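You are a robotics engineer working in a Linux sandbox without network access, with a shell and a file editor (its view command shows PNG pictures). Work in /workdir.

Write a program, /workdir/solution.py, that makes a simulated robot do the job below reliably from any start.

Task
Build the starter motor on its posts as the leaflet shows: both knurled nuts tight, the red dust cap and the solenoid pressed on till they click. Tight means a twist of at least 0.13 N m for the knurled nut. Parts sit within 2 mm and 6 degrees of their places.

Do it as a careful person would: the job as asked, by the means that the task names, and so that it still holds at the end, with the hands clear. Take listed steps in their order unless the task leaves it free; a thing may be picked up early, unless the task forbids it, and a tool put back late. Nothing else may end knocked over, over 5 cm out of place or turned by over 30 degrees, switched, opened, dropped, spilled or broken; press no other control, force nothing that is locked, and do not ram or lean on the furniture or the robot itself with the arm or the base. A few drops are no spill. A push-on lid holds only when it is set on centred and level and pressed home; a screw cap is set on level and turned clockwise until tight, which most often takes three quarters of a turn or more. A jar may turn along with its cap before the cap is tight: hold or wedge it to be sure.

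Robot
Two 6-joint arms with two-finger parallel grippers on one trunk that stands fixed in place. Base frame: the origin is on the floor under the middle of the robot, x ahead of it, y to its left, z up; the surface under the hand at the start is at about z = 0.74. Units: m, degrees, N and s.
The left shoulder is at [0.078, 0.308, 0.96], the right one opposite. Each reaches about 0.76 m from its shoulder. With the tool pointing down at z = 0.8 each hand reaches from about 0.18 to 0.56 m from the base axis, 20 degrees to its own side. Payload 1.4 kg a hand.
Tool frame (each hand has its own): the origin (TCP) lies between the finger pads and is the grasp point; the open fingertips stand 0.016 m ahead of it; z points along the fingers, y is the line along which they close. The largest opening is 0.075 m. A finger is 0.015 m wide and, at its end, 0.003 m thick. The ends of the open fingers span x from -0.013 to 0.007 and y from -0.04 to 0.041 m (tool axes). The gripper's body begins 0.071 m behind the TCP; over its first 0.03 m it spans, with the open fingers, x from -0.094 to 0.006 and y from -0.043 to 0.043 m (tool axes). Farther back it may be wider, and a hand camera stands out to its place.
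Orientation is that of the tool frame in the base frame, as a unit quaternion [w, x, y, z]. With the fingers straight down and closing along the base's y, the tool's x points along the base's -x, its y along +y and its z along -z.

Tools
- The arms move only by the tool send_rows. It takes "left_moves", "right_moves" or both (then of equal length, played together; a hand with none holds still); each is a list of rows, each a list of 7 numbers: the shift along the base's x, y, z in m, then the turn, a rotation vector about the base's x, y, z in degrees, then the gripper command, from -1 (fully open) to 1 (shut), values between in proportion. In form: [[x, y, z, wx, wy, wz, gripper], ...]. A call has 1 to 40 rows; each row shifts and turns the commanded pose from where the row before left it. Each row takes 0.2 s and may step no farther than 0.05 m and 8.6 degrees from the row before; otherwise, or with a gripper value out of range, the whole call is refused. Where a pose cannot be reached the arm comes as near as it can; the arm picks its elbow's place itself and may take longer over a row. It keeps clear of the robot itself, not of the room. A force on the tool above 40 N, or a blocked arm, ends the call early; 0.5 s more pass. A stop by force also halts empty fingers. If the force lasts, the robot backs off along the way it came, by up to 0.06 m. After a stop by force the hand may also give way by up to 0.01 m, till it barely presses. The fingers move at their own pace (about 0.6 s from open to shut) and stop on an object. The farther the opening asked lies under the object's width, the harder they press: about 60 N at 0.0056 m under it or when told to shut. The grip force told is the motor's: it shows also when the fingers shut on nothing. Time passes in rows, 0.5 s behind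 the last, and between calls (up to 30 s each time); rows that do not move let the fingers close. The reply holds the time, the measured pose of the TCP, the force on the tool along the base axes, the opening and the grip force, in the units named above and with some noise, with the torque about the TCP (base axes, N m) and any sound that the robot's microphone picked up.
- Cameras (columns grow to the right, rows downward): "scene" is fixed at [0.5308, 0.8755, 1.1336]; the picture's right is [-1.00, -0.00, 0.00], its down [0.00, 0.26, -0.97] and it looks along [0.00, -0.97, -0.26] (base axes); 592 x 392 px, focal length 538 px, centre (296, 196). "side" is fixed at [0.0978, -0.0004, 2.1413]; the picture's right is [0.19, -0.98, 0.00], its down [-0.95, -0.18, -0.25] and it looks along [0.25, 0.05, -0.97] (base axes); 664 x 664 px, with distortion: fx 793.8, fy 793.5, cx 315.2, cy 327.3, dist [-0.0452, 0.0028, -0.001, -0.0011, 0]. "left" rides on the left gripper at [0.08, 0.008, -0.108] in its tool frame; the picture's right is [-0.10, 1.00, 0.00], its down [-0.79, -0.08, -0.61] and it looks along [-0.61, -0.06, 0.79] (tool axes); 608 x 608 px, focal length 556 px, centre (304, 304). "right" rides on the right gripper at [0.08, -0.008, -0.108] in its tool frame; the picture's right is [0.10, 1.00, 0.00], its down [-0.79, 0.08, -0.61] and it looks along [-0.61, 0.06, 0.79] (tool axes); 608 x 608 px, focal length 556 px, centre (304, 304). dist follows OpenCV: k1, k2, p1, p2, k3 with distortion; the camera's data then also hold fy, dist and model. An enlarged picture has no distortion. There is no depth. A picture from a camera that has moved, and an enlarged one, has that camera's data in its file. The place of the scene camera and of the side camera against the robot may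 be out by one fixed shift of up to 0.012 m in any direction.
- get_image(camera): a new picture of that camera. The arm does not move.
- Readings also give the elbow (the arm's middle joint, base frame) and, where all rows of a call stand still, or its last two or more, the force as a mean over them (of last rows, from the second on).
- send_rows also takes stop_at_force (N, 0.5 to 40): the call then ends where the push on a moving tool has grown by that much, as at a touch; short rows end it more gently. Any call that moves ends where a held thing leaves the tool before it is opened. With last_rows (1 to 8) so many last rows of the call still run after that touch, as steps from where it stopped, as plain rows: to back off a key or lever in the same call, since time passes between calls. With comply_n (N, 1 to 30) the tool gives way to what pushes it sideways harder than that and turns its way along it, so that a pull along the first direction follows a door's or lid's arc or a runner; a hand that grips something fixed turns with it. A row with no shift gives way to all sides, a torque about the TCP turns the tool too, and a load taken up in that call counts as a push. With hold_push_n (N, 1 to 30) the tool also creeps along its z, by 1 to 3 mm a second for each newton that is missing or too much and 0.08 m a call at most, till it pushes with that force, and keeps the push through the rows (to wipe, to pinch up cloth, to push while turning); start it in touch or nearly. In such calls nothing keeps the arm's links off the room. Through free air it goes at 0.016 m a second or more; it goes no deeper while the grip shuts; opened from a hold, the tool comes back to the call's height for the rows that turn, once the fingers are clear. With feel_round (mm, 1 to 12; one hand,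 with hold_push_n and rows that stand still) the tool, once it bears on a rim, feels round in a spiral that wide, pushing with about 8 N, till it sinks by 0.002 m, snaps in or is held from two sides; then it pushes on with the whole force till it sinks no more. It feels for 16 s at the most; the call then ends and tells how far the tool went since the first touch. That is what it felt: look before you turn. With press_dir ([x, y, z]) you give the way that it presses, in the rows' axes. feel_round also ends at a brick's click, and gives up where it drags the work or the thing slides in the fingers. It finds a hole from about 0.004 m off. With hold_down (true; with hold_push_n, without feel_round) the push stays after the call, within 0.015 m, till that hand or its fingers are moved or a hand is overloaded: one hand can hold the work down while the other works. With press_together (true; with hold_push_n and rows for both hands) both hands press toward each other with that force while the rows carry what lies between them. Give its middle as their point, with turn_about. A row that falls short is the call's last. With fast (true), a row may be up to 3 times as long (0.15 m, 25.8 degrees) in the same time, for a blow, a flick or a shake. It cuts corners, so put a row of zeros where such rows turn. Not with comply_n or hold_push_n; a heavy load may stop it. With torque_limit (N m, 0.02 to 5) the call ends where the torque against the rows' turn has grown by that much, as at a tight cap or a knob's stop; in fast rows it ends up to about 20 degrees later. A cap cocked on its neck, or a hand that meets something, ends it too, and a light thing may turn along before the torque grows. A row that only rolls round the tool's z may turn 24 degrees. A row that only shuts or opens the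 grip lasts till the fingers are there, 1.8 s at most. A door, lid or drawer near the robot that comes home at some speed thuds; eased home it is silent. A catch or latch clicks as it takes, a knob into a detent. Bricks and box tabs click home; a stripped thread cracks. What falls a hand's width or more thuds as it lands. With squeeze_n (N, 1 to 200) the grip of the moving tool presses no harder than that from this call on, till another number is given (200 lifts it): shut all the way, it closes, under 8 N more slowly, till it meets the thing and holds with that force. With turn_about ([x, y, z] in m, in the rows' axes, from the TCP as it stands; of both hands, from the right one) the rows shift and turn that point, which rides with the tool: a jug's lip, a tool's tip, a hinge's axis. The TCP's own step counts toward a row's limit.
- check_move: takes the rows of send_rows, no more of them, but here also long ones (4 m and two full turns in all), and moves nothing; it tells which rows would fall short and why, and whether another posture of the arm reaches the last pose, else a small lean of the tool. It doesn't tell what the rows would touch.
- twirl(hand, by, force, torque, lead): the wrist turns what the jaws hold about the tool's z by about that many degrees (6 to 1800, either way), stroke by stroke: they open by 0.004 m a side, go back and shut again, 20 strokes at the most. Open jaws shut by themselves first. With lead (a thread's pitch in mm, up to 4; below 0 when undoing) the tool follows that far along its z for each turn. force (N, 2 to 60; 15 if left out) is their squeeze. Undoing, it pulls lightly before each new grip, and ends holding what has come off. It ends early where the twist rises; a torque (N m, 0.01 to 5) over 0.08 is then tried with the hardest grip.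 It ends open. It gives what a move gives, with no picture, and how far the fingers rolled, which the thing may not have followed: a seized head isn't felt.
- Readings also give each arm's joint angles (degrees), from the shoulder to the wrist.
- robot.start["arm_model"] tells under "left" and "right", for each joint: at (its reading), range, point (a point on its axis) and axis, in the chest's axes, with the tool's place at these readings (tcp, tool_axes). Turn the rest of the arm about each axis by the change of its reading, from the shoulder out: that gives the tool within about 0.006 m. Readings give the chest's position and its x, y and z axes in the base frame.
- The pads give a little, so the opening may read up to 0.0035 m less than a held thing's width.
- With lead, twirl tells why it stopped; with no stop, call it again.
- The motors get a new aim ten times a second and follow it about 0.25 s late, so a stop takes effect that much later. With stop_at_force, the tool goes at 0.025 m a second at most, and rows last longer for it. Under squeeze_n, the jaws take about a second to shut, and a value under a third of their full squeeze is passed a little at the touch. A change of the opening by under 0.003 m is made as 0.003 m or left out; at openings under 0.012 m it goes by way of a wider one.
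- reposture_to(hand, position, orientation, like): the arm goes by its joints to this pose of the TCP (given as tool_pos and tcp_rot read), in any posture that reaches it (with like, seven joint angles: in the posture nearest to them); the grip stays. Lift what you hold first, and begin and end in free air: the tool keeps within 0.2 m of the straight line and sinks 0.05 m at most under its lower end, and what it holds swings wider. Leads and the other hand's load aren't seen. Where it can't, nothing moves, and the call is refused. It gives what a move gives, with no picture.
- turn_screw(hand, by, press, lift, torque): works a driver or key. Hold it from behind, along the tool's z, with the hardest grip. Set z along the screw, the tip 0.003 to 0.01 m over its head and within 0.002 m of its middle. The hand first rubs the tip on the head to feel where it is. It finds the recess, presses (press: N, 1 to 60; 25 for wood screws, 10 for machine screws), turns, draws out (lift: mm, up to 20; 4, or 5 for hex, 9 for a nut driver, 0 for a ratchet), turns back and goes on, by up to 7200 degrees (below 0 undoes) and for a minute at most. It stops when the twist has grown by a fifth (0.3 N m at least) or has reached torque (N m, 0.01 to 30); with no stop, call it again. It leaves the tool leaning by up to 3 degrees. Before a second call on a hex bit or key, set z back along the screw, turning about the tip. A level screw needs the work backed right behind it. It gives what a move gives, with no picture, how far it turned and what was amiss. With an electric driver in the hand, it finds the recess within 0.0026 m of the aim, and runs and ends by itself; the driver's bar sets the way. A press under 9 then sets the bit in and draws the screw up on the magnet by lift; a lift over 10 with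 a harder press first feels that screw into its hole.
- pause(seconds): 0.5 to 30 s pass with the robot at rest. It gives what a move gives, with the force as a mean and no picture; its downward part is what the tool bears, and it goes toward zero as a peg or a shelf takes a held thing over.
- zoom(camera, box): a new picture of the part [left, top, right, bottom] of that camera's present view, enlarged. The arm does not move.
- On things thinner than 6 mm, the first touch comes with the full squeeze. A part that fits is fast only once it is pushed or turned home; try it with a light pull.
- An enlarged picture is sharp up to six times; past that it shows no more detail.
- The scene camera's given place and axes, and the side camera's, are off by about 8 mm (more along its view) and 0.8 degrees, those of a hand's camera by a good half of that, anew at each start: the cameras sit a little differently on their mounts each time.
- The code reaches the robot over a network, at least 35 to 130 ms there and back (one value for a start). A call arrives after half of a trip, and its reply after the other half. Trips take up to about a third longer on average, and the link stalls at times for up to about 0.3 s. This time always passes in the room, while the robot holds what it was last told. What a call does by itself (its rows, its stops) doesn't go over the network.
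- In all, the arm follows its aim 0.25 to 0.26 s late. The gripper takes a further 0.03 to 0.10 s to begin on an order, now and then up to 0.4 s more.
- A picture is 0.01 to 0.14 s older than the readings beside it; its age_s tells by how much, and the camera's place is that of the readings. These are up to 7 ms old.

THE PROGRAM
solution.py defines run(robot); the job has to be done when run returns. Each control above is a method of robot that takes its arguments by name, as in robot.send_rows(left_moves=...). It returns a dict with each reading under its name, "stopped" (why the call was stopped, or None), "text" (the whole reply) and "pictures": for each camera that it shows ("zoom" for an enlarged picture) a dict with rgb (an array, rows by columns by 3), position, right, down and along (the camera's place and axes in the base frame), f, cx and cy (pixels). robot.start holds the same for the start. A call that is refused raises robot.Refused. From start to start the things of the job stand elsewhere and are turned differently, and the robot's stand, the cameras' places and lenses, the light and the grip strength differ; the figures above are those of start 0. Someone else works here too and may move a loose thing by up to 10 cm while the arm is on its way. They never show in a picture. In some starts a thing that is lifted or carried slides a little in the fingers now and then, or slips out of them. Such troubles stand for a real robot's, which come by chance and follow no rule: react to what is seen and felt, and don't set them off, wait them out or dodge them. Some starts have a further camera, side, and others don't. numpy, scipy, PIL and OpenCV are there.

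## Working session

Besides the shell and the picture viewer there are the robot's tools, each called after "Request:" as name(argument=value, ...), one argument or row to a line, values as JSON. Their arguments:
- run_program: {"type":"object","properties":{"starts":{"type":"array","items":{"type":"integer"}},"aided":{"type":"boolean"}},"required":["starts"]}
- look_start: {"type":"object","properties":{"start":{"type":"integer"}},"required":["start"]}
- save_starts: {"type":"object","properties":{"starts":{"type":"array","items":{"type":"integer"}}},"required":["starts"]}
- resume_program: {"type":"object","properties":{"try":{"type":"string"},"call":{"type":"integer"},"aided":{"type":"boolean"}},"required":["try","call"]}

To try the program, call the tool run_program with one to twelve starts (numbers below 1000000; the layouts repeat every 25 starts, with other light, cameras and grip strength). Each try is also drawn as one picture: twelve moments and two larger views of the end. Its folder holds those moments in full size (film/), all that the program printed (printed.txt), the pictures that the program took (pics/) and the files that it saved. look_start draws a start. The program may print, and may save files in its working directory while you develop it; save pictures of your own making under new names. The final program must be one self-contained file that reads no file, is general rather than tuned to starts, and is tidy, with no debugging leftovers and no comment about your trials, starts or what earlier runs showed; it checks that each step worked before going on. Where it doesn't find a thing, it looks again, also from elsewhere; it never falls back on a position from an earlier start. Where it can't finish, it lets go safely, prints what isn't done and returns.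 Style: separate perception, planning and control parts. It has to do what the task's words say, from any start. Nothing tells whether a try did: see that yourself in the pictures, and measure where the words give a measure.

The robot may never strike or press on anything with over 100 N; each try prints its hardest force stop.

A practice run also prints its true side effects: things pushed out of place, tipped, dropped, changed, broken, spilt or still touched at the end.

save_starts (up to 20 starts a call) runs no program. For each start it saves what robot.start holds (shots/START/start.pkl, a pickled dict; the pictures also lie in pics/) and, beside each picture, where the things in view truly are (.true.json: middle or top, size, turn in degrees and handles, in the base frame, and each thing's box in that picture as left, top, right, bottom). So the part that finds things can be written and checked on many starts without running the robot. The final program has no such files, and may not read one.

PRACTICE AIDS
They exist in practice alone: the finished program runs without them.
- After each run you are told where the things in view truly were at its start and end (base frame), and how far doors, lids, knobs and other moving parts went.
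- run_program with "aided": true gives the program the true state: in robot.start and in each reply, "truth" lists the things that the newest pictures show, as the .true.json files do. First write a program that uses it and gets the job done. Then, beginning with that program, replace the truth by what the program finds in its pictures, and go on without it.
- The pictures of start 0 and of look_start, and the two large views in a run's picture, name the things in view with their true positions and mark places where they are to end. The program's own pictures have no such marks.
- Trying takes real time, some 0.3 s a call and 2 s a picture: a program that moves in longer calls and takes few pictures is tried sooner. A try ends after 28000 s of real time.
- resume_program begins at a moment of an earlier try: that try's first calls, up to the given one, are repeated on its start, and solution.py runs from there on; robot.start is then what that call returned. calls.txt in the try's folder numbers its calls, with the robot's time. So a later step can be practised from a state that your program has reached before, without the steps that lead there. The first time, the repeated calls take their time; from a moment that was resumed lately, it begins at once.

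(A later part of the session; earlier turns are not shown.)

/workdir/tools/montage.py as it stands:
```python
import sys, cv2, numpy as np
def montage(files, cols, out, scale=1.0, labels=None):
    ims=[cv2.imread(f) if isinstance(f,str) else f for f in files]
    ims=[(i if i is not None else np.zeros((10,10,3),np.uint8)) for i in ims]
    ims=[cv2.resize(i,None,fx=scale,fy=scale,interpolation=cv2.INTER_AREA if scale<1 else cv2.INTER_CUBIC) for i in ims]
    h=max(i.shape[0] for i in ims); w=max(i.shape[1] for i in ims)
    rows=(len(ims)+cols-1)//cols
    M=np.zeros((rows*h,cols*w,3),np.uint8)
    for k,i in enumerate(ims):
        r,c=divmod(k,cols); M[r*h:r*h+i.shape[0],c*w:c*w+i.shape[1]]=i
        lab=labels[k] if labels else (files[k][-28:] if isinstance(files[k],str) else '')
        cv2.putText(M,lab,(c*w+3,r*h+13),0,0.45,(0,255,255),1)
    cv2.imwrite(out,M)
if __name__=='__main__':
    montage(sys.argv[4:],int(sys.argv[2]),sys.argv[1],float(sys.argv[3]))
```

```bash
cd /workdir && cat src/k_sight.py; sed -n 1,200p src/l_job.py
```

```text
from j_arms import *

RECORD = None


def other(hand):
    return HANDS[1 - HANDS.index(hand)]


class Sight:
    """Takes pictures with the hands' cameras and measures in them."""

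    def __init__(self, robot, rig, calibration):
        self.robot, self.rig, self.calibration = robot, rig, calibration
        self.lenses = {hand: view_of(robot.start["pictures"][hand]) for hand in HANDS}
        self.world = None

    def would_show(self, hand, tool, width, thing):
        """The share of a loose part that a hand's camera would see from a pose."""
        lens = self.lenses[hand]
        view = View(lens.rgb, lens.f, lens.centre, tool @ self.calibration.mount(hand))
        points = apply(thing.T, thing.kind.shape.skin[::len(thing.kind.shape.skin) // 60 + 1])
        occluders = self.world.bodies(without=thing) + gripper_bodies(tool, width)
        return (view.shows(view.project(points), 25) & ~hidden(view.eye, points, occluders)).mean()

    def picture(self, hand, around=None, radius=0.0):
        """A view from a hand's camera, enlarged to a radius round a point where that gains much."""
        camera = self.calibration.camera(self.rig.arms[hand].posture)
        lens, picture = self.lenses[hand], None
        if around is not None:
            whole = View(lens.rgb, lens.f, lens.centre, camera)
            half = max(radius / whole.pixel_size(around), lens.size.min() / 8)
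            if half < 0.36 * lens.size.min():
                middle = np.clip(whole.project(around), half, lens.size - half)
                picture = self.robot.zoom(camera=hand, box=np.r_[middle - half, middle + half].tolist())["pictures"]["zoom"]
        if picture is None:
            picture = self.robot.get_image(camera=hand)["pictures"][hand]
        view = view_of(picture, self.calibration.camera(self.rig.arms[hand].posture))
        view.posture = self.rig.arms[hand].posture
        view.doubt_point = view.eye + view.camera[:3, 2] * 0.15 if around is None else around
        view.doubt = self.calibration.doubt(view.posture, view.doubt_point)
        return view

    def hands(self, view, without_load=False):
        """The hands as far as they can hide things in a view."""
        bodies = []
        for hand in HANDS:
            bodies += self.rig.bodies(hand)[:3 if without_load else 4]
            if hand != view.posture.hand:
                bodies.append((CAMERA_BODY, self.rig.tool(hand)))
        return bodies

    def learn_fingers(self, hand, picture):
        camera = self.calibration.mount(hand)
        spread = math.sqrt(self.calibration.covariance.diagonal()[13 * HANDS.index(hand) + 7:][:3].max())
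        fit = fit_fingers(view_of(picture, camera), self.rig.arms[hand].width, 1 + 2.5 * spread)
        return fit.score > 0.7 and self.calibration.learn_mount(hand, camera, fit)

    def search_housing(self, view, reach):
        """Finds the housing in a view though it may be far from where it is expected."""
        bench, occluders, starts = self.calibration.bench(), self.hands(view), []
        middle = apply(bench, HOUSING.middle)
        for roll, scale in itertools.product((-5, -2.5, 0, 2.5, 5), (0.9, 0.95, 1, 1.05, 1.1)):
            T = shifted(turned_about(bench, turn(middle - view.eye, roll), middle), (middle - view.eye) * (scale - 1))
            merit, shift = slide_search(HOUSING, T, view, reach, occluders, grain=1.5, most=200)
            starts.append((merit, swung(T, view, shift, apply(T, HOUSING.middle))))
        starts.sort(key=lambda start: -start[0])
        fit = max((fit_pose(HOUSING, T, [view], stiffness(30, 6), occluders, slack=5) for _, T in starts[:3]),
                  key=lambda fit: fit.score)
        return fit_pose(HOUSING, fit.T, [view], stiffness(30, 6), occluders, slack=1, most=1200)

    def learn_housing(self, view, reach):
        """Calibrates with a view of the bare housing. Tells whether it showed the housing well."""
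        doubt, view.doubt = view.doubt, np.zeros((6, 6))
        fit = self.search_housing(view, reach)
        view.doubt = doubt
        log("housing", view.posture.hand, round(fit.score, 2), fit.count)
        return fit.score > 0.55 and fit.count > 250 and self.calibration.learn_bench(view.posture, view, fit)

    def anchor(self, view):
        """Corrects a view's pose, and with it its hand's, by where it shows the motor. Tells whether it could."""
        world, shape, arm = self.world, self.world.motor_shape(), self.rig.arms[view.posture.hand]
        doubt, view.doubt = view.doubt, np.zeros((6, 6))
        pivot = apply(inv(world.bench), view.doubt_point)
        occluders = self.hands(view) + [thing.body for thing in world.loose] + world.fixtures
        occluders += [(thing.kind.shape, world.bench @ thing.T) for thing in world.built if thing.kind in LOOSELY_SEATED]
        expected = inv(arm.fix) @ world.bench
        _, shift = slide_search(shape, expected, view, 5, occluders, grain=0.5, most=400)
        start = swung(expected, view, shift, view.doubt_point)
        fit = fit_pose(shape, start, [view], np.linalg.inv(4 * doubt), occluders, 1.5, pivot, world.bench, most=1200)
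        view.anchored = fit.score > 0.45 and fit.count > 80
        view.doubt = fit.covariance(view.doubt_point) if view.anchored else doubt
        if view.anchored:
            arm.fix = world.bench @ inv(fit.T)
        view.camera = arm.fix @ view.camera
        view.anchor_fit = fit
        return view.anchored

    def measure_load(self, hand, views, steady):
        """Measures how a part lies in the hand. Unless it has been steady since the last look, it may have slid far."""
        load, tool = self.rig.arms[hand].load, self.rig.tool(hand)
        shape, expected, pads = load.kind.shape, tool @ load.T, apply(tool, EZ * 10 * MM)
        occluders = self.hands(views[0], without_load=True) + self.world.motor()
        prior = stiffness((2, 0.7, 2), (1.5, 4, 2.5), tool[:3, :3])

        def fit(start):
            return fit_pose(shape, start, views, prior, occluders, 2.0, apply(inv(start), pads), most=900)

        best = fit(expected)
        if not steady or best.score < load.score - 0.1:
            shifts = np.array([(x, 0, z) for x in range(-12, 13, 2) for z in range(-10, 19, 2)]) @ tool[:3, :3].T * MM
            poses = poses_near(expected, pads, shifts, [turn(tool[:3, 1], a) for a in range(-24, 25, 4)])
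            for start in likeliest_poses(shape, poses, views, occluders, 1.2):
                if gap(start, best.T)[0] > 2 * MM or gap(start, best.T)[1] > 3:
                    best = max(best, fit(start), key=lambda found: found.score + 0.03 * (found is best))
        return best

    def measure_seated(self, kind, seat, views):
        """Measures a part that should be on its seat but may have stuck above it, or have turned."""
        occluders = self.hands(views[0]) + self.world.motor()
        prior = stiffness((1, 1, 2), (2.5, 2.5, 8))
        starts = [shifted(seat, EZ * up * MM) for up in (0, 3, 6, 10)]
        starts += [seat @ pose(turn(EZ, a)) for a in range(-45, 61, 15) if a and kind in (CARRIER, BRUSH_PLATE)]
        fits = [fit_pose(kind.shape, start, views, prior, occluders, 1.5) for start in starts]
        return max(fits, key=lambda fit: fit.score - 8 * abs(fit.T[2, 3] - seat[2, 3]))

    def measure_built(self, thing, views):
        """Measures anew a part of the motor that has play, where the views show it."""
        occluders = self.hands(views[0]) + self.world.motor(without=thing)
        prior = stiffness(0.3, (0.3, 0.3, 4) if thing.kind is CARRIER else (1.5, 1.5, 4))
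        fit = fit_pose(thing.kind.shape, self.world.bench @ thing.T, views, prior, occluders, 1.2, EZ * 10 * MM, most=900)
        if fit.score > 0.45 and fit.count > 40:
            thing.T = inv(self.world.bench) @ fit.T
        return fit

    def measure_thing(self, thing, view, reach):
        """Measures a loose part that may be off by reach (mm), as it lies on the ground."""
        shape = thing.kind.shape
        occluders = self.hands(view) + self.world.bodies(without=thing)
        _, shift = slide_search(shape, thing.T, view, reach, occluders, grain=0.5, most=300)
        start = swung(thing.T, view, shift, thing.middle)
        prior = stiffness((4, 4, 0.7), (3, 3, 6))
        return fit_pose(shape, start, [view], prior, occluders, 2.5, expected=thing.T, most=900)
from k_sight import *

PARKED = {hand: pose(leaning_tool(10 * SIDE[hand], 10), (0.3, 0.42 * SIDE[hand], 1.04)) for hand in HANDS}


class Stuck(Exception):
    """Something that was tried did not work out."""


def blue_board(view):
    """The middle of the board as a fixed camera shows it."""
    xs, ys = np.meshgrid(np.arange(0.1, 0.8, 0.004), np.arange(-0.45, 0.5, 0.004), indexing="ij")
    pixels = view.project(np.dstack([xs, ys, 0 * xs + 0.752])).astype(np.float32)
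    top = cv2.remap(view.rgb, pixels[..., 0], pixels[..., 1], cv2.INTER_LINEAR).astype(float) + 10
    blue = ((top[..., 2] / top[..., 0] > 1.25) & (top[..., 1] > 55)).astype(np.float32)
    cover = cv2.GaussianBlur(cv2.blur(blue, (137, 75), borderType=cv2.BORDER_CONSTANT), (0, 0), 3)
    k = np.unravel_index(cover.argmax(), cover.shape)
    return np.array([xs[k], ys[k], 0.752])


def housing_from_afar(view, near):
    starts = []
    for yaw in range(0, 360, 10):
        T = pose(turn(EZ, yaw), near)
        merit, shift = slide_search(HOUSING, T, view, 70, grain=1.5, most=200)
        starts.append((merit, slid(T, view, shift, apply(T, HOUSING.middle))))
    starts.sort(key=lambda start: -start[0])
    return max((fit_pose(HOUSING, T, [view], stiffness(40, (1, 1, 8)), slack=5) for _, T in starts[:4]),
               key=lambda fit: fit.score)


class Insertion:
    """Takes a held part down onto its seat, watched by both hands' cameras. Heights are in mm above the board."""

    def __init__(self, job, transfer, step):
        self.job, self.rig, self.sight, self.world = job, job.rig, job.sight, job.world
        self.step, self.hand, self.give = step, transfer.hand, transfer.give
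        self.arm, self.gate = self.rig.arms[self.hand], step.gates[0]
        self.planned = transfer.target.tools[self.give.index]
        self.last = step.seat[2] + self.give.lift / MM
        self.watchers, self.steady = [self.hand], False

    @property
    def seat(self):
        """The seat, right under the middle of the tight spot that is next."""
        drift = self.world.drift(self.step, self.gate.height + self.gate.lead)
        return shifted(self.world.bench @ seat_pose(self.step), drift * self.gate.on_base)

    def tool_at(self, height):
        """The tool pose that has the part's foot at a height, turned about its axis as near as it can be to the plan."""
        load = self.arm.load
        tools = self.seat @ spins(np.arange(0, 360, load.kind.period or 2)) @ inv(load.T)
        tool = tools[np.einsum("nij,ij->n", tools[:, :3, :3], self.planned[:3, :3]).argmax()]
        return raised(tool, EZ * (height - self.step.seat[2]) * MM)

    def offset(self, lead=0):
        """Where a point on the part's axis is: its miss across, and the height of the foot."""
        point = apply(inv(self.seat) @ self.rig.tool(self.hand) @ self.arm.load.T, EZ * lead * MM) / MM
        return point + EZ * (self.step.seat[2] - lead)

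    @property
    def height(self):
        return self.offset()[2]

    def point(self, height):
        return self.seat[:3, 3] + EZ * (height - self.step.seat[2]) * MM

    def views(self, height):
        views = [self.sight.picture(hand, self.point(height), 0.07) for hand in self.watchers]
        for view in views:
            self.sight.anchor(view)
        return views

    def look(self, height):
        """Measures the part against the motor."""
        views, load = self.views(height), self.arm.load
        fit = self.sight.measure_load(self.hand, views, self.steady)
        tool = self.rig.tool(self.hand)
        if self.step.base:
            base = self.world.built_part(self.step.base)
            seen = self.sight.measure_built(base, views)
            self.job.note("base", fit=seen, at=np.r_[base.T[:3, 3] / MM, np.degrees(rotvec(base.T[:3, :3]))])
        self.job.note("load", views, [(load.kind.shape, fit.seen_at), (self.world.motor_shape(), [self.world.bench] * 2)], fit=fit,
                      anchors=np.array([v.anchor_fit.score for v in views]), moved=motion_between(tool @ load.T, fit.T, fit.T[:3, 3]),
                      sd=np.sqrt(fit.covariance(fit.T[:3, 3]).diagonal()))
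        if fit.score > 0.35:
            load.T, load.score, self.steady = inv(tool) @ fit.T, fit.score, True

    def align(self, above, aside):
        """Brings the part to a height over the next tight spot, so placed that the shoulder alone will swing it in."""
        height, lead, play, _ = self.gate
        rig, hand, dropped = self.rig, self.hand, self.last > height + 1
        if self.height > above + 10:
            rig.go_straight(hand, self.tool_at(above + 5), 0.008, rest=2, free=True)
        across = max((0.45 if dropped else 0.55) * play, 0.35)
        tolerances = across, across, min(above - height - 1, 1.6), 2.0, 2.0, 1.5 if self.step.kind.period else 10
        for attempt in range(4 if dropped else 3):
            self.look(height + lead)
            sink = jacobian(hand, rig.joints(hand), self.point(height + lead))[:3, 1]
            goal = raised(self.tool_at(above), (sink / sink[2] * [1, 1, 0] * (above - height) * (not dropped) + aside) * MM)
            point = apply(self.arm.load.T, EZ * lead * MM)
            self.job.note("miss", miss=rig.miss(hand, goal, point, tolerances) * in_metres(tolerances), foot=self.offset(lead))
            if rig.is_within(hand, goal, point, np.multiply(tolerances, 1.25 + 0.15 * attempt)):
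                break
            done = rig.settle(hand, goal, point, tolerances, 7 if dropped else 5)
            self.job.note("settled", done=done, foot=self.offset(lead))

    def swing_down(self, depth, strain=0.7):
        """Lowers the part with the shoulder alone, until it is at a depth or bears on something."""
        rig, arm = self.rig, self.arm
        for _ in range(5):
            sink = jacobian(self.hand, rig.joints(self.hand), self.point(self.height))[2, 1]
            if self.height < depth + 1 or (arm.way[1] > 0 and arm.strain[1] > strain):
                break
            rig.step_joints(self.hand, SHOULDER_JOINT * min(self.height - depth, 6) * MM / -sink, rest=1)
            self.job.note("swing", foot=self.offset(), strain=arm.strain)
        return self.height < depth + 1.4

    def wiggle(self, push, radius):
        """Bears down lightly and circles about the seat's axis."""
        self.arm.push, centre = push, self.tool_at(self.height)
        circle = [raised(centre, heading(a) * radius * MM * min(a / 270, 1, (900 - a) / 180)) for a in range(45, 901, 45)]
        self.rig.follow(self.hand, circle, rest=1)
        self.arm.push = 0.0
        self.job.note("wiggle", foot=self.offset(), strain=self.arm.strain)

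    def enter(self, gate, depth):
        """Takes the part through a tight spot, feeling round for it where it does not go in at once."""
        self.gate = gate
        above = max(np.clip(self.height, gate.height + 2, gate.height + 3), self.last)
        for attempt, aside in enumerate((0 * EX, 0 * EX, EY, -EY, -EX, EX)):
            self.align(above, aside * gate.play)
            if self.last > gate.height + 1 or self.goes_in(depth, attempt):
                return
            self.rig.go_straight(self.hand, self.tool_at(above + 1), 0.004, rest=1)
            self.steady = False
        raise Stuck("the part does not go in")

    def goes_in(self, depth, attempt):
        if not self.swing_down(depth):
            self.wiggle(min(1.5 + attempt, 4), min(2 + 0.7 * attempt, 4))
        return self.height < depth + 1.4

    def lower(self, depth):
        """Lets the part down where it is guided."""
        enough = depth + (2.5 if self.give.lift else 1.0)
        if self.height > enough + 3:
            self.rig.go_straight(self.hand, self.tool_at(depth), 0.005, rest=1)
            self.job.note("down", foot=self.offset(), strain=self.arm.strain)
        for push in (1.5, 3):
            if self.height > enough and not self.swing_down(enough - 1.5):
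                self.wiggle(push, 1.5)

    def run(self):
        job, rig, hand, step = self.job, self.rig, self.hand, self.step
        first = step.gates[0][0]
        job.go_to(hand, raised(self.tool_at(first + 12), self.give.carry))
        job.note("above", grams=job.weigh(hand))
        rig.go_straight(hand, self.tool_at(first + 12), 0.012, rest=2, free=True)
        if job.observe(hand, step, self.seat, first):
            self.watchers.append(other(hand))
        for gate, floor in zip(step.gates, [gate.height + 2 for gate in step.gates[1:]] + [self.last]):
            if self.height > gate.height - 1 and self.last < gate.height + 4:
                self.enter(gate, max(gate.height - 3.5, floor, self.last))
        if self.last < step.gates[-1].height - 2.5:
            self.lower(self.last)
        rig.let_go(hand, self.give.opening)
        rig.go_straight(hand, raised(rig.tool(hand), self.give.way), 0.012)
        views = self.views(step.seat[2] + step.kind.height / MM)
        fit = self.sight.measure_seated(step.kind, self.world.seat(step), views)
        job.note("after", views, [(step.kind.shape, fit.seen_at), (self.world.motor_shape(), [self.world.bench] * 2)], fit=fit,
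                 moved=motion_between(self.seat, fit.T, self.seat[:3, 3]))
        T = fit.T if step.kind in LOOSELY_SEATED and fit.score > 0.45 else self.world.seat(step)
        self.world.built.append(Thing(step.kind, inv(self.world.bench) @ T))


class PlanetInsertion(Insertion):
    """A planet is taken down until it has caught its pin, or as far as the ring's rim lets the fingers go."""

    def __init__(self, job, transfer, step):
        super().__init__(job, transfer, step)
        self.rim, self.pin = (gate.height for gate in step.gates)
        self.last = self.pin - 2

    def goes_in(self, depth, attempt):
        if self.swing_down(depth, strain=0.45):
            return True
        tips = apply(inv(self.arm.load.T), gripper_points(np.array([self.arm.width]))[0])[:, 2].min() / MM
        self.job.note("tips", tips=tips)
        if self.gate.height > self.pin or self.rim - tips < self.pin - 1.2:
            return False
        self.look(self.pin)
        return math.hypot(*self.offset()[:2]) < 0.55 + 0.1 * attempt


class Job:
    def __init__(self, robot):
        self.robot = robot
        self.calibration = Calibration(robot.start)
        self.rig = Rig(robot, self.calibration)
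```

```bash
cd /workdir && sed -n 200,400p src/l_job.py; cat dev/exp1.py; cat dev/devjob.py
```

```text
        self.rig = Rig(robot, self.calibration)
        self.sight = Sight(robot, self.rig, self.calibration)
        self.world = self.sight.world = World(self.calibration.bench())

    def note(self, *args, **options):
        pass

    def traveller(self, hand, opening=None):
        arm = self.rig.arms[hand]
        return Traveller(self.world, hand, arm.width if opening is None else opening, arm.load and (arm.load.kind.shape, arm.load.T),
                         arm_balls(other(hand), self.rig.joints(other(hand))))

    def set_opening(self, hand, opening):
        """Opens or shuts an empty hand, after lifting it to where there is room for that."""
        rig = self.rig
        if abs(rig.arms[hand].width - opening) > 2 * MM:
            traveller, here = self.traveller(hand), rig.joints(hand)
            widths = sorted((rig.arms[hand].width, opening))
            for joints in [here] + [traveller.lifted(here, up) for up in (0.03, 0.06, 0.1, 0.15)]:
                if traveller.obstacles.clearance(arm_chain(hand, joints)[0][None], *widths)[0] > 7 * MM:
                    break
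            if joints is not here:
                self.go(hand, joints)
            rig.set_opening(hand, opening)

    def park(self, hand):
        if gap(self.rig.tool(hand), PARKED[hand])[0] > 0.03:
            self.go(hand, solve_joints(hand, PARKED[hand])[0][0], make_room=False)

    def go(self, hand, joints, opening=None, make_room=True):
        """Takes an arm through free air to some joint angles, parking the other if that is in the way."""
        if opening is not None:
            self.set_opening(hand, opening)
        traveller = self.traveller(hand)
        crowded = make_room and traveller.arm_gap(joints) < ARM_MARGIN + 30 * MM
        path = None if crowded else traveller.path(self.rig.joints(hand), joints)
        if path is None and make_room:
            self.park(other(hand))
            path = self.traveller(hand).path(self.rig.joints(hand), joints)
        if path is None:
            raise Stuck("no clear way")
        if not self.rig.travel({hand: path[0]}, path[1] * (0.6 if self.rig.arms[hand].load else 1)):
            raise Stuck("the arm was stopped on its way")

    def go_to(self, hand, tool, opening=None):
        self.go(hand, solve_joints(hand, tool)[0][0], opening)

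    def look_from(self, hand, points, distances, preference, occluders=()):
        """Takes a hand's camera to where it sees some points. Tells whether there is such a place."""
        choices = looking_tools(self.calibration.mount(hand), distances)
        joints = best_viewpoint(self.traveller(hand, FULL_OPENING), choices, points, occluders, preference, self.rig.joints(hand))
        if joints is None:
            return False
        self.go(hand, joints, FULL_OPENING, make_room=False)
        return True

    def calibrate(self):
        scene = view_of(self.robot.start["pictures"]["scene"])
        board = blue_board(scene)
        self.calibration.guess_bench(housing_from_afar(scene, board).T)
        self.world.bench, self.world.board = self.calibration.bench(), board[:2]
        self.world.fixtures = [(Shape([box(-300, 450, -500, 500, 100, 130, "black")]), self.world.bench)]
        for hand in HANDS:
            log("fingers", hand, self.sight.learn_fingers(hand, self.robot.start["pictures"][hand]))
        reach = 80
        for hand in HANDS:
            self.park(other(hand))
            for azimuth, elevation in ((-10, 55), (-60, 70), (-35, 40)):
                wanted = heading(azimuth * SIDE[hand]) * math.cos(math.radians(elevation)) - EZ * math.sin(math.radians(elevation))
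                self.look_from(hand, apply(self.world.bench, [[0, -0.015, 0.07]]), (0.3, 0.34),
                               lambda lines: np.linalg.norm(lines - wanted * 0.3, axis=1) * 15)
                view = self.sight.picture(hand)
                if self.sight.learn_housing(view, reach):
                    reach = 30
                self.sight.learn_fingers(hand, dict(rgb=view.rgb, f=view.f, cx=view.centre[0], cy=view.centre[1]))
                self.world.bench = self.calibration.bench()
        self.world.fixtures = []
        log(self.calibration.state.round(2))

    def locate(self, hand, thing):
        """Measures a loose part from where a hand's camera is."""
        view = self.sight.picture(hand, thing.middle, thing.kind.shape.radius + 15 * MM)
        fit = self.sight.measure_thing(thing, view, 10)
        self.note("locate", [view], [(thing.kind.shape, fit.seen_at)], fit=fit, moved=motion_between(thing.T, fit.T, thing.middle))
        if fit.score < 0.4:
            raise Stuck("the part is not where it was")
        thing.T, self.rig.arms[hand].fix = fit.T, fit.T @ inv(fit.seen_at[0])

    def inspect(self, hand, thing):
        points = apply(thing.T, thing.kind.shape.skin[::len(thing.kind.shape.skin) // 20 + 1])
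        if not self.look_from(hand, points, (0.18, 0.23, 0.3), lambda lines: 4 * np.linalg.norm(lines, axis=1)
                              + np.abs(lines[:, 2] / np.linalg.norm(lines, axis=1) + 0.75), self.world.bodies(without=thing)):
            raise Stuck("the part can't be seen")
        self.locate(hand, thing)

    def pick(self, transfer):
        rig, hand, thing, take = self.rig, transfer.hand, transfer.source.thing, transfer.take
        grips, arm = transfer.source.grips, rig.arms[hand]
        grip = grips.tools[take.index]
        nearer = [raised(thing.T @ grip, unit(take.way) * d) for d in np.arange(min(np.linalg.norm(take.way), 0.05), 0.012, -0.005)]
        shares = [self.sight.would_show(hand, tool, take.opening, thing) for tool in nearer]
        if max(shares) < 0.5:
            self.inspect(hand, thing)
        self.go_to(hand, raised(thing.T @ grip, take.way), take.opening)
        if max(shares) >= 0.5:
            lookout = next(tool for tool, share in zip(nearer, shares) if share > max(shares) - 0.1)
            if gap(lookout, rig.tool(hand))[0] > 8 * MM:
                rig.go_straight(hand, lookout, 0.02, rest=1, free=True)
            self.locate(hand, thing)
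        goal = thing.T @ grip
        rig.go_straight(hand, raised(goal, unit(take.way) * 4 * MM), 0.015, rest=2, free=True)
        if grips.shallow[take.index]:
            self.feel_ground(hand, goal, thing.middle - EZ * thing.kind.height / 2)
        rig.settle(hand, goal, EZ * 13 * MM, (1.0, 1.0, 0.4, 3, 3, 4) if grips.shallow[take.index] else (1.3, 1.3, 1.0, 2, 2, 3), 7)
        self.note("at grip", miss=motion_between(rig.tool(hand), goal, goal[:3, 3]))
        rig.shut(hand, thing.kind.squeeze)
        self.note("shut", width=arm.width, miss=motion_between(rig.tool(hand), goal, goal[:3, 3]))
        if abs(arm.width - grips.width[take.index] + 1.2 * MM) > 3.5 * MM:
            rig.let_go(hand, take.opening)
            rig.go_straight(hand, raised(goal, take.way))
            raise Stuck("the grip missed")
        held = inv(rig.tool(hand)) @ thing.T
        held = shifted(held, EY * (inv(grip) - held)[1, 3])
        if thing.kind.flips and transfer.target.step and (transfer.target.tools[transfer.give.index] @ held)[2, 2] < 0:
            held = held @ pose(turn(EX, 180), EZ * thing.kind.height)
        arm.hold(Thing(thing.kind, held))
        self.world.loose.remove(thing)
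        lifted = raised(rig.tool(hand), EZ * transfer.source.headroom())
        rig.go_straight(hand, lifted, 0.008)
        self.note("lifted", miss=motion_between(rig.tool(hand), lifted, lifted[:3, 3]), grams=self.weigh(hand))
        rig.go_straight(hand, raised(lifted, take.carry), 0.015)
        self.note("out", grams=self.weigh(hand))

    def feel_ground(self, hand, goal, spot):
        """Sets the open fingertips lightly on the ground round a spot, to learn how high the hand truly is."""
        rig, arm = self.rig, self.rig.arms[hand]

        def over_ground(tool):
            return apply(tool, gripper_points(np.array([arm.width]))[0])[:, 2].min() - spot[2]

        sink = jacobian(hand, rig.joints(hand), spot)[2, 1]
        rig.go_straight(hand, raised(goal, -EZ * (over_ground(goal) + 3 * MM)), 0.006, rest=1)
        for _ in range(4):
            before = over_ground(rig.tool(hand))
            rig.step_joints(hand, SHOULDER_JOINT * 3 * MM / -sink, rest=1)
            error = over_ground(rig.tool(hand))
            self.note("touch", before=before / MM, error=error / MM, strain=arm.strain)
            if before - error < 0.7 * MM and arm.strain[1] > 0.25:
                break
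        sight = spot - apply(rig.tool(hand), self.calibration.mount(hand)[:3, 3])
        arm.fix = shifted(arm.fix, sight / -sight[2] * np.clip(error + 0.2 * MM, -3.5 * MM, 3.5 * MM))
        rig.go_straight(hand, goal, 0.006, rest=2, free=True)

    def weigh(self, hand):
        arm = self.rig.arms[hand]
        give = arm.give(arm.q, EZ)
        return round((arm.weight + give @ (arm.strain + arm.bias) / (give @ give + 1e-9)) / 9.81e-3)

    def observe(self, hand, step, seat, height):
        """Brings the other hand's camera to where it sees the seat from the side."""
        tool = self.rig.tool(hand)
        point = shifted(seat, EZ * (height - step.seat[2]) * MM)[:3, 3]
        girth = step.kind.shape.girth
        points = point + np.array([heading(a) * girth + EZ * z for a in range(0, 360, 45) for z in (0.003, step.kind.height / 2)])
        own = unit(point - apply(tool, self.calibration.mount(hand)[:3, 3]))

        def preference(lines):
            length = np.linalg.norm(lines, axis=1)
            return 1.5 * (lines @ own / length) ** 2 + 1.5 * np.abs(lines[:, 2] / length + 0.55) + 4 * length

        return self.look_from(other(hand), points, (0.22, 0.26, 0.31, 0.37), preference, self.rig.bodies(hand)[:3] + [(CAMERA_BODY, tool)])

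    def insert(self, transfer, step):
        (PlanetInsertion if step.kind is PLANET else Insertion)(self, transfer, step).run()

    def set_down(self, transfer):
        rig, hand, give, site = self.rig, transfer.hand, transfer.give, transfer.target
        arm = rig.arms[hand]
        goal = site.tools[give.index]
        self.go_to(hand, raised(goal, EZ * site.headroom() + give.carry))
        rig.go_straight(hand, raised(goal, EZ * site.headroom()), 0.012)
        rig.go_straight(hand, raised(goal, EZ * 5 * MM), 0.012)
        rig.go_straight(hand, raised(goal, EZ * -2 * MM), 0.004)
        self.world.loose.append(Thing(arm.load.kind, site.T))
        rig.let_go(hand, give.opening)
        rig.go_straight(hand, raised(rig.tool(hand), give.way), 0.015)

    def build(self, step):
        for _ in range(5):
            things = [thing for thing in self.world.loose if thing.kind is step.kind]
            transfers = [next_transfer(self.world, thing, step, self.world.seat(step)) for thing in things]
            if not any(transfers):
                raise Stuck("no way to grip")
            transfer = min(filter(None, transfers), key=lambda transfer: transfer.cost + 10 * (transfer.target.step is None))
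            tool = transfer.target.tools[transfer.give.index]
            log("==", step.kind.name, transfer.hand, "cost %.1f" % transfer.cost, "tilt %.0f" % math.degrees(math.atan2(-tool[2, 0], -tool[2, 2])),
                "lift", transfer.give.lift, "direct" if transfer.target.step else "stage", "t", self.rig.reply["t"])
            self.pick(transfer)
            if transfer.target.step:
                return self.insert(transfer, step)
            self.set_down(transfer)
from devjob import *
def extra(r): return ' | '.join(l for l in r['text'].split('\n') if not l.startswith(('left','right','t:','chest')))[:300]
class Press(Insertion):
    def goes_in(self,depth,attempt):
        self.swing_down(depth)
        if self.height>self.gate.height-1.2: self.wiggle(2,2)
        return self.height<self.gate.height-1.2 or attempt>=1
    def lower(self,depth):
        rig,arm=self.rig,self.arm
        if self.height>depth+12: rig.go_straight(self.hand,self.tool_at(depth+9),0.005,rest=1)
        self.swing_down(depth)
        self.look(self.height+5); self.job.note('before press',foot=self.offset())
        for f in (3,6,9,12,15,18,21,24,27,30):
            arm.push=f; rig.play({self.hand:[arm.aim]},pace=0.2,rest=1)
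            self.job.note('press',f=f,foot=self.offset(),strain=arm.strain,F=rig.reply[self.hand+'_wrist_force'],t=extra(rig.reply))
            if 'click' in rig.reply['text']: break
        arm.push=0; rig.play({self.hand:[arm.aim]},pace=0.3,rest=1)
        self.look(self.height+5); self.job.note('after press',foot=self.offset())
class Nut(Insertion):
    def goes_in(self,depth,attempt):
        self.swing_down(163)
        return self.height<168.3 or Insertion.goes_in(self,167,attempt)
    def lower(self,depth):
        self.job.note('nut on',foot=self.offset())
def plan_strokes(job,axis):
    world=job.world; nut=world.built[-1]
    obstacles=Obstacles(world.motor(without=nut)+[t.body for t in world.loose]+world.fixtures)
    best=None; az=np.arange(-180,540,5)
    for hand in HANDS:
        for tilt in (0,10,20,30,40):
            R=leaning_tool(0,tilt); tool=pose(R,-R@[0,0,.011]); low=apply(tool,gripper_points(np.array([.018]))[0])[:,2].min()
            tools=raised(spins(az)@raised(tool,EZ*(.1622-low)),axis)
            cost=reach_cost(hand,tools); ok=cost<2.5
            ok[ok]=obstacles.clearance(tools[ok],.018,.028,enough=3*MM)>1.5*MM
            ok[1:]&=np.abs(np.diff(solve_joints(hand,tools)[0],axis=0)).max(1)<25
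            for i in range(72):
                n=0
                while n<33 and ok[i+n]: n+=1
                if n>6:
                    merit=5*(n-1)-0.8*tilt-20*cost[i:i+n].mean()
                    if best is None or merit>best[0]: best=merit,hand,tilt,tools[i:i+n][::-1]
    return best
def twist(job,hand):
    arm=job.rig.arms[hand]; J=jacobian(hand,arm.q,job.rig.tool(hand)[:3,3])*180/np.pi
    tau=STIFFNESS*arm.strain
    w=1/(STIFFNESS*.2); s=np.r_[1/3,1/3,1/3,1/.05,1/.05,1/1.]
    A=J.T*w[:,None]; return -np.linalg.solve(A.T@A+np.diag(s**2),A.T@(tau*w))[5]
def tighten(job,step,strip=False):
    rig,world,sight=job.rig,job.world,job.sight; seat=world.seat(step); axis=apply(world.bench,np.r_[step.seat[:2],0]*MM)
    nut=world.built[-1]; nut.T=shifted(nut.T,EZ*.007)
    merit,hand,tilt,tools=plan_strokes(job,axis); arm=rig.arms[hand]; devlog('strokes',hand,tilt,5*(len(tools)-1))
    job.go_to(hand,raised(tools[0],EZ*.04),.028)
    watch=job.observe(hand,step,seat,165)
    def look(tag,z):
        views=[sight.picture(h,axis+EZ*.165,.07) for h in [hand,other(hand)][:1+watch]]
        for v in views: sight.anchor(v)
        fit=sight.measure_seated(NUT,shifted(seat,EZ*z*MM),views)
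        job.note(tag,views,[(NUT.shape,fit.seen_at),(world.motor_shape(),[world.bench]*2)],fit=fit,moved=motion_between(seat,fit.T,seat[:3,3]))
    nut.T=shifted(nut.T,-EZ*.007); world.built.pop(); world._shape=(-1,None)
    look('nut0',0)
    rig.go_straight(hand,tools[0],.012,rest=2,free=True); rig.settle(hand,tools[0],EZ*.011,(1.5,1.5,1,3,3,5),3)
    for k in range(30):
        rig.shut(hand,10); w=arm.width
        rig.follow(hand,tools[1:],rest=1); tw=twist(job,hand)
        job.note('stroke',k=k,w=w,w2=arm.width,twist=round(tw,3),strain=arm.strain,miss=motion_between(rig.tool(hand),tools[-1],axis+EZ*.167),T=rig.reply[hand+'_torque'],t=extra(rig.reply))
        rig.let_go(hand,.028)
        rig.follow(hand,tools[::-1][1:],rest=1,free=True,pace=2.5,fast=True)
        if k%3==2 or tw>.09: look('nut',0)
        if tw>.09: break
    for sq in (10,20,30,45,60) if strip else (20,30):
        rig.shut(hand,sq)
        for i in (1,2,3,5):
            rig.follow(hand,tools[i:i+1],rest=1); job.note('tighten',sq=sq,i=i,twist=round(twist(job,hand),3),miss=motion_between(rig.tool(hand),tools[i],axis+EZ*.167),T=rig.reply[hand+'_torque'],t=extra(rig.reply))
        rig.let_go(hand,.028); rig.follow(hand,tools[:1],rest=1,free=True)
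    rig.go_straight(hand,raised(tools[0],EZ*.04),.012); look('nut end',0); world.built.append(nut)
def insert(self,transfer,step):
    {PLANET:PlanetInsertion,CAP:Press,SOLENOID:Press,NUT:Nut}.get(step.kind,Insertion)(self,transfer,step).run()
    if step.kind is NUT: tighten(self,step,step.seat[0]<0)
DevJob.insert=insert
def patch(job):
    d=job.world.bench[:3,3]*[1,1,0]-[.4265,.055,0]
    for t in job.world.loose:
        if t.kind is CAP: t.T=pose(None,d+(.286,.037,.7395))
        elif t.kind is SOLENOID: t.T=resting_pose(SOLENOID,d+[.631,-.192,.7395],'lying',157)
        else: t.T=shifted(t.T,d)
    job.world.board=d[:2]+[.452,.040]
"""The job with notes and overlay pictures, for practice runs."""
import sys,os,time,pickle,traceback
for p in ('src','dev','tools'): sys.path.insert(0,'/workdir/'+p)
from l_job import *
import j_arms,k_sight,l_job
from montage import montage
np.set_printoptions(precision=2,suppress=True,linewidth=200)
LOG=open('notes.txt','w')
def devlog(*w): print(*w,file=LOG,flush=True)
for m in list(sys.modules.values()):
    if getattr(m,'__file__','') and '/workdir/src/' in (m.__file__ or '') and hasattr(m,'log'): m.log=devlog
def draw(v,items,occ):
    im=(255*(v.rgb[:,:,::-1]/255.)**.75).astype(np.uint8).copy()
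    for (sh,T),col in zip(items,((0,255,0),(255,0,255),(0,255,255))):
        P=seen_edges(sh,T,v,occ+[b for b in items if b[0] is not sh],most=1500)[0]
        for u in v.project(apply(T,P)): cv2.circle(im,(int((u[0]-.5)*16),int((u[1]-.5)*16)),10,col,-1,cv2.LINE_AA,4)
    return im
class DevJob(Job):
    count=0
    def note(self,tag,views=(),shapes=(),**kw):
        self.count+=1; out=[]
        for k,x in kw.items():
            if k=='fit': out.append('score %s n %s'%(x.scores,x.counts.astype(int)))
            elif k in('moved','miss','sd'): out.append('%s %s'%(k,np.r_[x[:3]/MM,np.degrees(x[3:])]))
            else: out.append('%s %s'%(k,x))
        devlog('%3d %.1f'%(self.count,self.rig.reply['t']),tag,*out)
        if views:
            os.makedirs('n',exist_ok=True)
            ims=[draw(v,[(sh,Ts[i]) for sh,Ts in shapes],self.sight.hands(v,True)) for i,v in enumerate(views)]
            cv2.imwrite('n/%03d_%s.jpg'%(self.count,tag.replace(' ','_')),np.hstack(ims),[1,88])
            dump(self,'n/%03d.pkl'%self.count,views=list(views),shapes=[Ts for _,Ts in shapes])
BYNAME={k.name:k for k in KINDS}; BYNAME['starter armature']=ARMATURE
def from_truth(job,truth):
    for t in truth:
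        k=BYNAME.get(t['name'])
        if k is None: continue
        R=turn(EZ,t['yaw']+(90 if k in(BRACKET,CARRIER) else 45 if k is BRUSH_PLATE else 0)); job.world.loose.append(Thing(k,pose(R,np.array(t['centre'])-R@k.shape.middle)))
    if True:
        w=job.world; w.fixtures=[(k.shape,w.bench@pose(None,p)) for k,p in zip(HOLDERS,((.1305,-.0802,0),(.122,.1188,0)))]
        w.loose+=[Thing(CAP,pose(None,(.279,.04,.7395))),Thing(SOLENOID,resting_pose(SOLENOID,np.array([.635,-.19,.7395]),'lying',180))]
import copyreg
def kind_named(n): return BYNAME[n]
copyreg.pickle(Kind,lambda k:(kind_named,(k.name,)))
def unpack_view(d,jpg):
    v=View.__new__(View); v.__dict__=d; v.rgb=cv2.imdecode(jpg,1); v._levels={}; return v
copyreg.pickle(View,lambda v:(unpack_view,({k:x for k,x in v.__dict__.items() if k not in('rgb','_levels')},cv2.imencode('.jpg',np.ascontiguousarray(v.rgb),[1,96,cv2.IMWRITE_JPEG_SAMPLING_FACTOR,cv2.IMWRITE_JPEG_SAMPLING_FACTOR_444])[1])))
def dump(job,name,**more):
    w=job.world; sh=w._shape; w._shape=(-1,None)
    pickle.dump(dict(world=w,arms=job.rig.arms,cal=job.calibration.__dict__,lenses={h:View(np.zeros((608,608,3),np.uint8),v.f,v.centre,v.camera) for h,v in job.sight.lenses.items()},reply={k:v for k,v in job.rig.reply.items() if k!='pictures'},count=job.count,**more),open(name,'wb')); w._shape=sh
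def restore(name,robot=None):
    d=pickle.load(open(name,'rb')); job=DevJob.__new__(DevJob); job.robot=robot; job.count=d['count']
    job.calibration=Calibration.__new__(Calibration); job.calibration.__dict__=d['cal']
    job.rig=Rig.__new__(Rig); job.rig.__dict__.update(robot=robot,calibration=job.calibration,reply=d['reply'],arms=d['arms'])
    job.world=d['world']; job.sight=Sight.__new__(Sight); job.sight.__dict__.update(robot=robot,rig=job.rig,calibration=job.calibration,lenses=d['lenses'],world=job.world)
    for sh,_ in job.world.fixtures: sh._patches=None
    for a in job.rig.arms.values(): a.__dict__.setdefault('astray',False)
    job.saved=d; return job
class Counting:
    """wraps the robot, counts calls"""
    def __init__(s,robot,n=0): s._r=robot; s.start=robot.start; s.Refused=robot.Refused; s.n=n; s.real=0; s.log=[]; s.job=None
    def __getattr__(s,k):
        f=getattr(s._r,k)
        def g(**kw):
            t=time.time(); r=f(**kw); s.n+=1; s.real+=time.time()-t; s.last=r
            s.log.append(dict(n=s.n,real=time.time()-t,call=k,kw=kw,reply={a:b for a,b in r.items() if a not in('pictures','truth')},postures=s.job and {h:a.posture for h,a in s.job.rig.arms.items()},aims=s.job and {h:(a.aim.copy(),a.way.copy()) for h,a in s.job.rig.arms.items()}))
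            return r
        return g
def drive(robot,state,first,last,patch=None):
    """state: None (from the start) or a run folder whose s{first}.pkl is restored"""
    t0=time.time(); robot=Counting(robot)
    if state: job=restore(f'/workdir/runs/{state}/s{first}.pkl',robot); robot.n=job.saved['call']
    else: job=DevJob(robot)
    robot.job=job
    if patch and state: patch(job)
    if state:
        job.rig.take_reply(robot.start)
        for h in HANDS: job.rig.resync(h)
    try:
        if not state: job.calibrate(); from_truth(job,robot.start['truth']); patch and patch(job)
        for i in range(first,last+1):
            dump(job,f's{i}.pkl',call=robot.n); devlog('STEP',i,'call',robot.n,'real %.0f in calls %.0f'%(time.time()-t0,robot.real))
            if i<last: job.build(STEPS[i])
    except Exception:
        devlog(traceback.format_exc()); dump(job,'crash.pkl',call=robot.n)
    pickle.dump(robot.log,open('log.pkl','wb'))
import glob,json
def views_of_run(run,cal):
    """all hand-camera pictures of a run (not resumed) with poses by a calibration"""
    d='/workdir/runs/'+run; L=pickle.load(open(d+'/log.pkl','rb')); files=[f for f in sorted(glob.glob(d+'/pics/*.png')) if '/000_' not in f]; out=[]; last=None
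    for e in L:
        if e['call'] in('get_image','zoom'):
            f=files.pop(0); j=json.load(open(f[:-4]+'.json')); h=e['kw']['camera']
            if h not in HANDS: continue
            p=e.get('postures',{}).get(h) or Posture(h,joint_reading(last,h),0)
            v=View(cv2.imread(f)[:,:,::-1].copy(),j['f'],(j['cx'],j['cy']),cal.camera(p)); v.posture=p; v.width=last[h+'_width']; v.file=f; out.append(v)
        elif 'left_width' in e['reply']: last=e['reply']
    return out
```

```bash
cd /workdir && ls runs | tail -8; grep -n "STEP" runs/034_start87/notes.txt; awk '/STEP 12/,0' runs/034_start87/notes.txt | cut -c1-330
```

```text
029_start12
030_start12
031_start12
032_start12
033_start12
034_start37
034_start62
034_start87
11:STEP 0 call 14 real 24 in calls 19
30:STEP 1 call 45 real 93 in calls 82
52:STEP 2 call 84 real 169 in calls 148
72:STEP 3 call 115 real 259 in calls 233
88:STEP 4 call 141 real 316 in calls 281
123:STEP 5 call 192 real 440 in calls 401
162:STEP 6 call 251 real 532 in calls 487
194:STEP 7 call 302 real 646 in calls 595
210:STEP 8 call 337 real 709 in calls 655
231:STEP 9 call 372 real 793 in calls 733
271:STEP 10 call 423 real 886 in calls 819
297:STEP 11 call 453 real 942 in calls 870
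315:STEP 12 call 478 real 996 in calls 918
350:STEP 13 call 529 real 1218 in calls 1135
377:    if i<last: job.build(STEPS[i])
STEP 12 call 478 real 996 in calls 918
== dust cap left cost 3.2 tilt -10 lift 0.0 direct t 699.2
279 710.6 locate score [0.88] n [195] moved [-2.64 -1.08 -0.01  0.01 -0.06  0.03]
280 716.4 at grip miss [ 0.18 -0.19 -0.19 -0.22 -0.26  0.42]
281 718.9 shut width 0.0252 miss [ 0.46 -0.47 -0.58 -0.49 -0.44  0.44]
282 719.9 lifted miss [-1.14  1.7  -0.02 -0.07  0.11  0.02] grams 68
283 721.0 out grams 47
284 732.8 above grams -8
285 738.0 load score [0.82 0.82] n [174 150] anchors [0.77 0.76] moved [ 0.22  0.67  0.28  0.33 -0.43 -0.02] sd [0.24 0.19 0.22 0.65 0.58 2.41]
286 738.0 miss miss [ 0.48 -0.29 -7.89 -0.57  0.98  0.02] foot [ -0.22   0.18 179.89]
287 745.0 settled done False foot [  1.24   0.29 171.84]
288 745.0 load score [0.81 0.83] n [172 148] anchors [0.75 0.73] moved [ 0.03  0.04  0.01  0.07 -0.16 -0.04] sd [0.23 0.19 0.22 0.67 0.62 2.39]
289 745.0 miss miss [-0.5  -0.49  0.14 -0.99  0.05 -2.1 ] foot [  0.76   0.37 171.86]
290 746.8 swing foot [ -0.07   0.39 166.8 ] strain [-0.12  0.14 -0.27  0.21 -0.14 -0.33]
291 747.9 swing foot [ -0.37   0.57 165.29] strain [-0.08  0.09 -0.33  0.22 -0.15 -0.35]
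292 748.9 swing foot [ -0.63   0.28 160.94] strain [-0.05  0.17 -0.29  0.26  0.06 -0.33]
293 749.9 swing foot [ -0.29   0.23 161.14] strain [-0.14  0.11  0.11 -0.05  0.03 -0.36]
294 751.0 swing foot [ -0.32   0.22 161.09] strain [-0.08  0.27  0.15 -0.08  0.04 -0.34]
295 752.1 swing foot [ -0.26   0.18 161.06] strain [-0.08  0.46  0.12 -0.03  0.04 -0.34]
296 753.1 swing foot [ -0.16   0.13 161.14] strain [-0.16  0.1   1.   -0.82  0.04 -0.32]
297 753.1 load score [0.83 0.86] n [172 148] anchors [0.77 0.73] moved [-0.04 -0.02  0.18  0.32  0.02  0.02] sd [0.21 0.18 0.22 0.67 0.62 2.4 ]
298 753.1 before press foot [  0.43  -0.01 161.53]
299 755.0 press f 3 foot [  0.26   0.16 160.08] strain [-0.11 -0.05  0.92 -0.76  0.01 -0.26] F [-3.9, 1.1, 4.3] t 
300 756.3 press f 6 foot [  0.11   0.68 159.04] strain [-0.12 -0.11  0.81 -0.72 -0.14 -0.27] F [-3.3, 1.6, 7.1] t 
301 757.5 press f 9 foot [ -0.49   0.92 156.85] strain [-0.14  0.01  0.14 -0.18 -0.18 -0.25] F [-1.5, 1.0, 10.2] t heard: snap
302 758.8 press f 12 foot [ -0.81   0.88 155.39] strain [-0.04 -0.31  0.3  -0.32 -0.08 -0.11] F [-2.5, 2.1, 12.1] t 
303 760.1 press f 15 foot [ -1.03   1.07 152.19] strain [-0.07 -0.56  0.01 -0.02 -0.17 -0.11] F [-2.6, 1.2, 16.1] t 
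304 761.3 press f 18 foot [ -0.93   1.49 151.37] strain [-0.03 -1.12  0.74 -0.68 -0.22  0.04] F [-2.7, 1.6, 18.0] t 
305 762.6 press f 21 foot [ -1.16   1.75 150.53] strain [-0.1  -1.09  0.52 -0.53 -0.26  0.02] F [-2.6, 1.6, 21.2] t 
306 763.8 press f 24 foot [ -2.03   2.68 148.84] strain [-0.07 -0.99 -0.01 -0.25 -0.34  0.1 ] F [-0.5, 0.4, 24.5] t 
307 765.1 press f 27 foot [ -2.61   3.21 144.4 ] strain [ 0.01 -1.56 -0.07 -0.22 -0.38  0.09] F [-0.1, 0.4, 27.2] t 
308 766.3 press f 30 foot [ -2.77   3.56 143.61] strain [-0.03 -1.68 -0.04 -0.29 -0.46  0.06] F [-1.4, -0.1, 29.2] t 
309 768.9 load score [0.8  0.79] n [178 143] anchors [0.75 0.68] moved [ 0.37 -0.07  4.56 -1.25 -2.29 -0.69] sd [0.2  0.19 0.23 0.71 0.57 2.44]
310 768.9 after press foot [  0.3    0.05 160.08]
311 772.1 after score [0.85 0.86] n [194 247] moved [ 0.19 -0.07  1.    0.06 -0.49 -0.95]
STEP 13 call 529 real 1218 in calls 1135
== knurled nut left cost 1.5 tilt 50 lift 0.0 direct t 772.1
312 784.1 locate score [0.86] n [115] moved [-1.27 -6.83  0.67  0.01  0.51 -0.11]
313 789.2 at grip miss [ 0.08  0.51 -0.2  -0.23 -0.25  0.03]
314 791.0 shut width 0.0168 miss [ 0.23  0.33  0.07 -0.3  -0.19 -0.01]
315 792.0 lifted miss [ 0.64 -2.54  6.14 -0.78 -0.37  0.13] grams 58
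316 793.5 out grams 37
317 797.4 above grams 21
318 802.6 load score [0.67 0.45] n [95 44] anchors [0.55 0.69] moved [-0.76  0.28  1.39  1.81  4.37  0.3 ] sd [0.33 0.35 0.25 1.33 1.27 1.81]
319 802.6 miss miss [ 2.79 -3.42 -8.43 -2.25 -4.14 -0.42] foot [ -2.53   3.32 181.43]
320 808.2 settled done True foot [  0.66  -0.57 173.02]
321 808.2 load score [0.66 0.5 ] n [97 40] anchors [0.62 0.69] moved [-1.05  0.65 -0.01  0.32  1.1   0.12] sd [0.31 0.34 0.23 1.33 1.29 1.79]
322 808.2 miss miss [-0.17  0.29  0.25 -0.57 -3.14 -0.38] foot [  0.38  -0.42 172.75]
323 814.4 settled done False foot [  0.59   0.01 173.01]
324 814.4 load score [0.7  0.46] n [99 33] anchors [0.54 0.68] moved [-0.76  0.41 -0.01  0.01 -0.07 -0.02] sd [0.34 0.34 0.23 1.32 1.31 1.78]
325 814.4 miss miss [-0.06 -0.17  0.61 -0.32 -1.81 -0.08] foot [  0.28   0.04 172.39]
326 816.1 swing foot [  0.08   0.38 166.54] strain [-0.07 -0.03 -0.27  0.2  -0.18 -0.07]
327 817.1 swing foot [  0.56   0.12 164.32] strain [-0.03  0.08 -0.27  0.43 -0.1  -0.06]
328 818.2 swing foot [  0.5   0.2 164.2] strain [-0.02  0.2  -0.28  0.41 -0.11 -0.16]
329 819.2 swing foot [  0.45   0.01 164.23] strain [-0.05  0.32 -0.28  0.43 -0.1  -0.13]
330 820.3 swing foot [  0.52  -0.05 164.08] strain [-0.09  0.4  -0.26  0.43 -0.1  -0.15]
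331 820.3 nut on foot [  0.52  -0.05 164.08]
332 822.5 after score [0.76 0.75] n [115 116] moved [-0.29  0.26  5.37 -0.53  0.41 -0.18]
strokes left 20 160
stopped: a pose was out of reach
Traceback (most recent call last):
  File "/workdir/dev/devjob.py", line 82, in drive
    if i<last: job.build(STEPS[i])
               ~~~~~~~~~^^^^^^^^^^
  File "/workdir/src/l_job.py", line 399, in build
    return self.insert(transfer, step)
           ~~~~~~~~~~~^^^^^^^^^^^^^^^^
  File "/workdir/dev/exp1.py", line 78, in insert
    if step.kind is NUT: tighten(self,step,step.seat[0]<0)
                         ~~~~~~~^^^^^^^^^^^^^^^^^^^^^^^^^^
  File "/workdir/dev/exp1.py", line 52, in tighten
    job.go_to(hand,raised(tools[0],EZ*.04),.028)
    ~~~~~~~~~^^^^^^^^^^^^^^^^^^^^^^^^^^^^^^^^^^^
  File "/workdir/src/l_job.py", line 245, in go_to
    self.go(hand, solve_joints(hand, tool)[0][0], opening)
    ~~~~~~~^^^^^^^^^^^^^^^^^^^^^^^^^^^^^^^^^^^^^^^^^^^^^^^
  File "/workdir/src/l_job.py", line 242, in go
    raise Stuck("the arm was stopped on its way")
l_job.Stuck: the arm was stopped on its way
```

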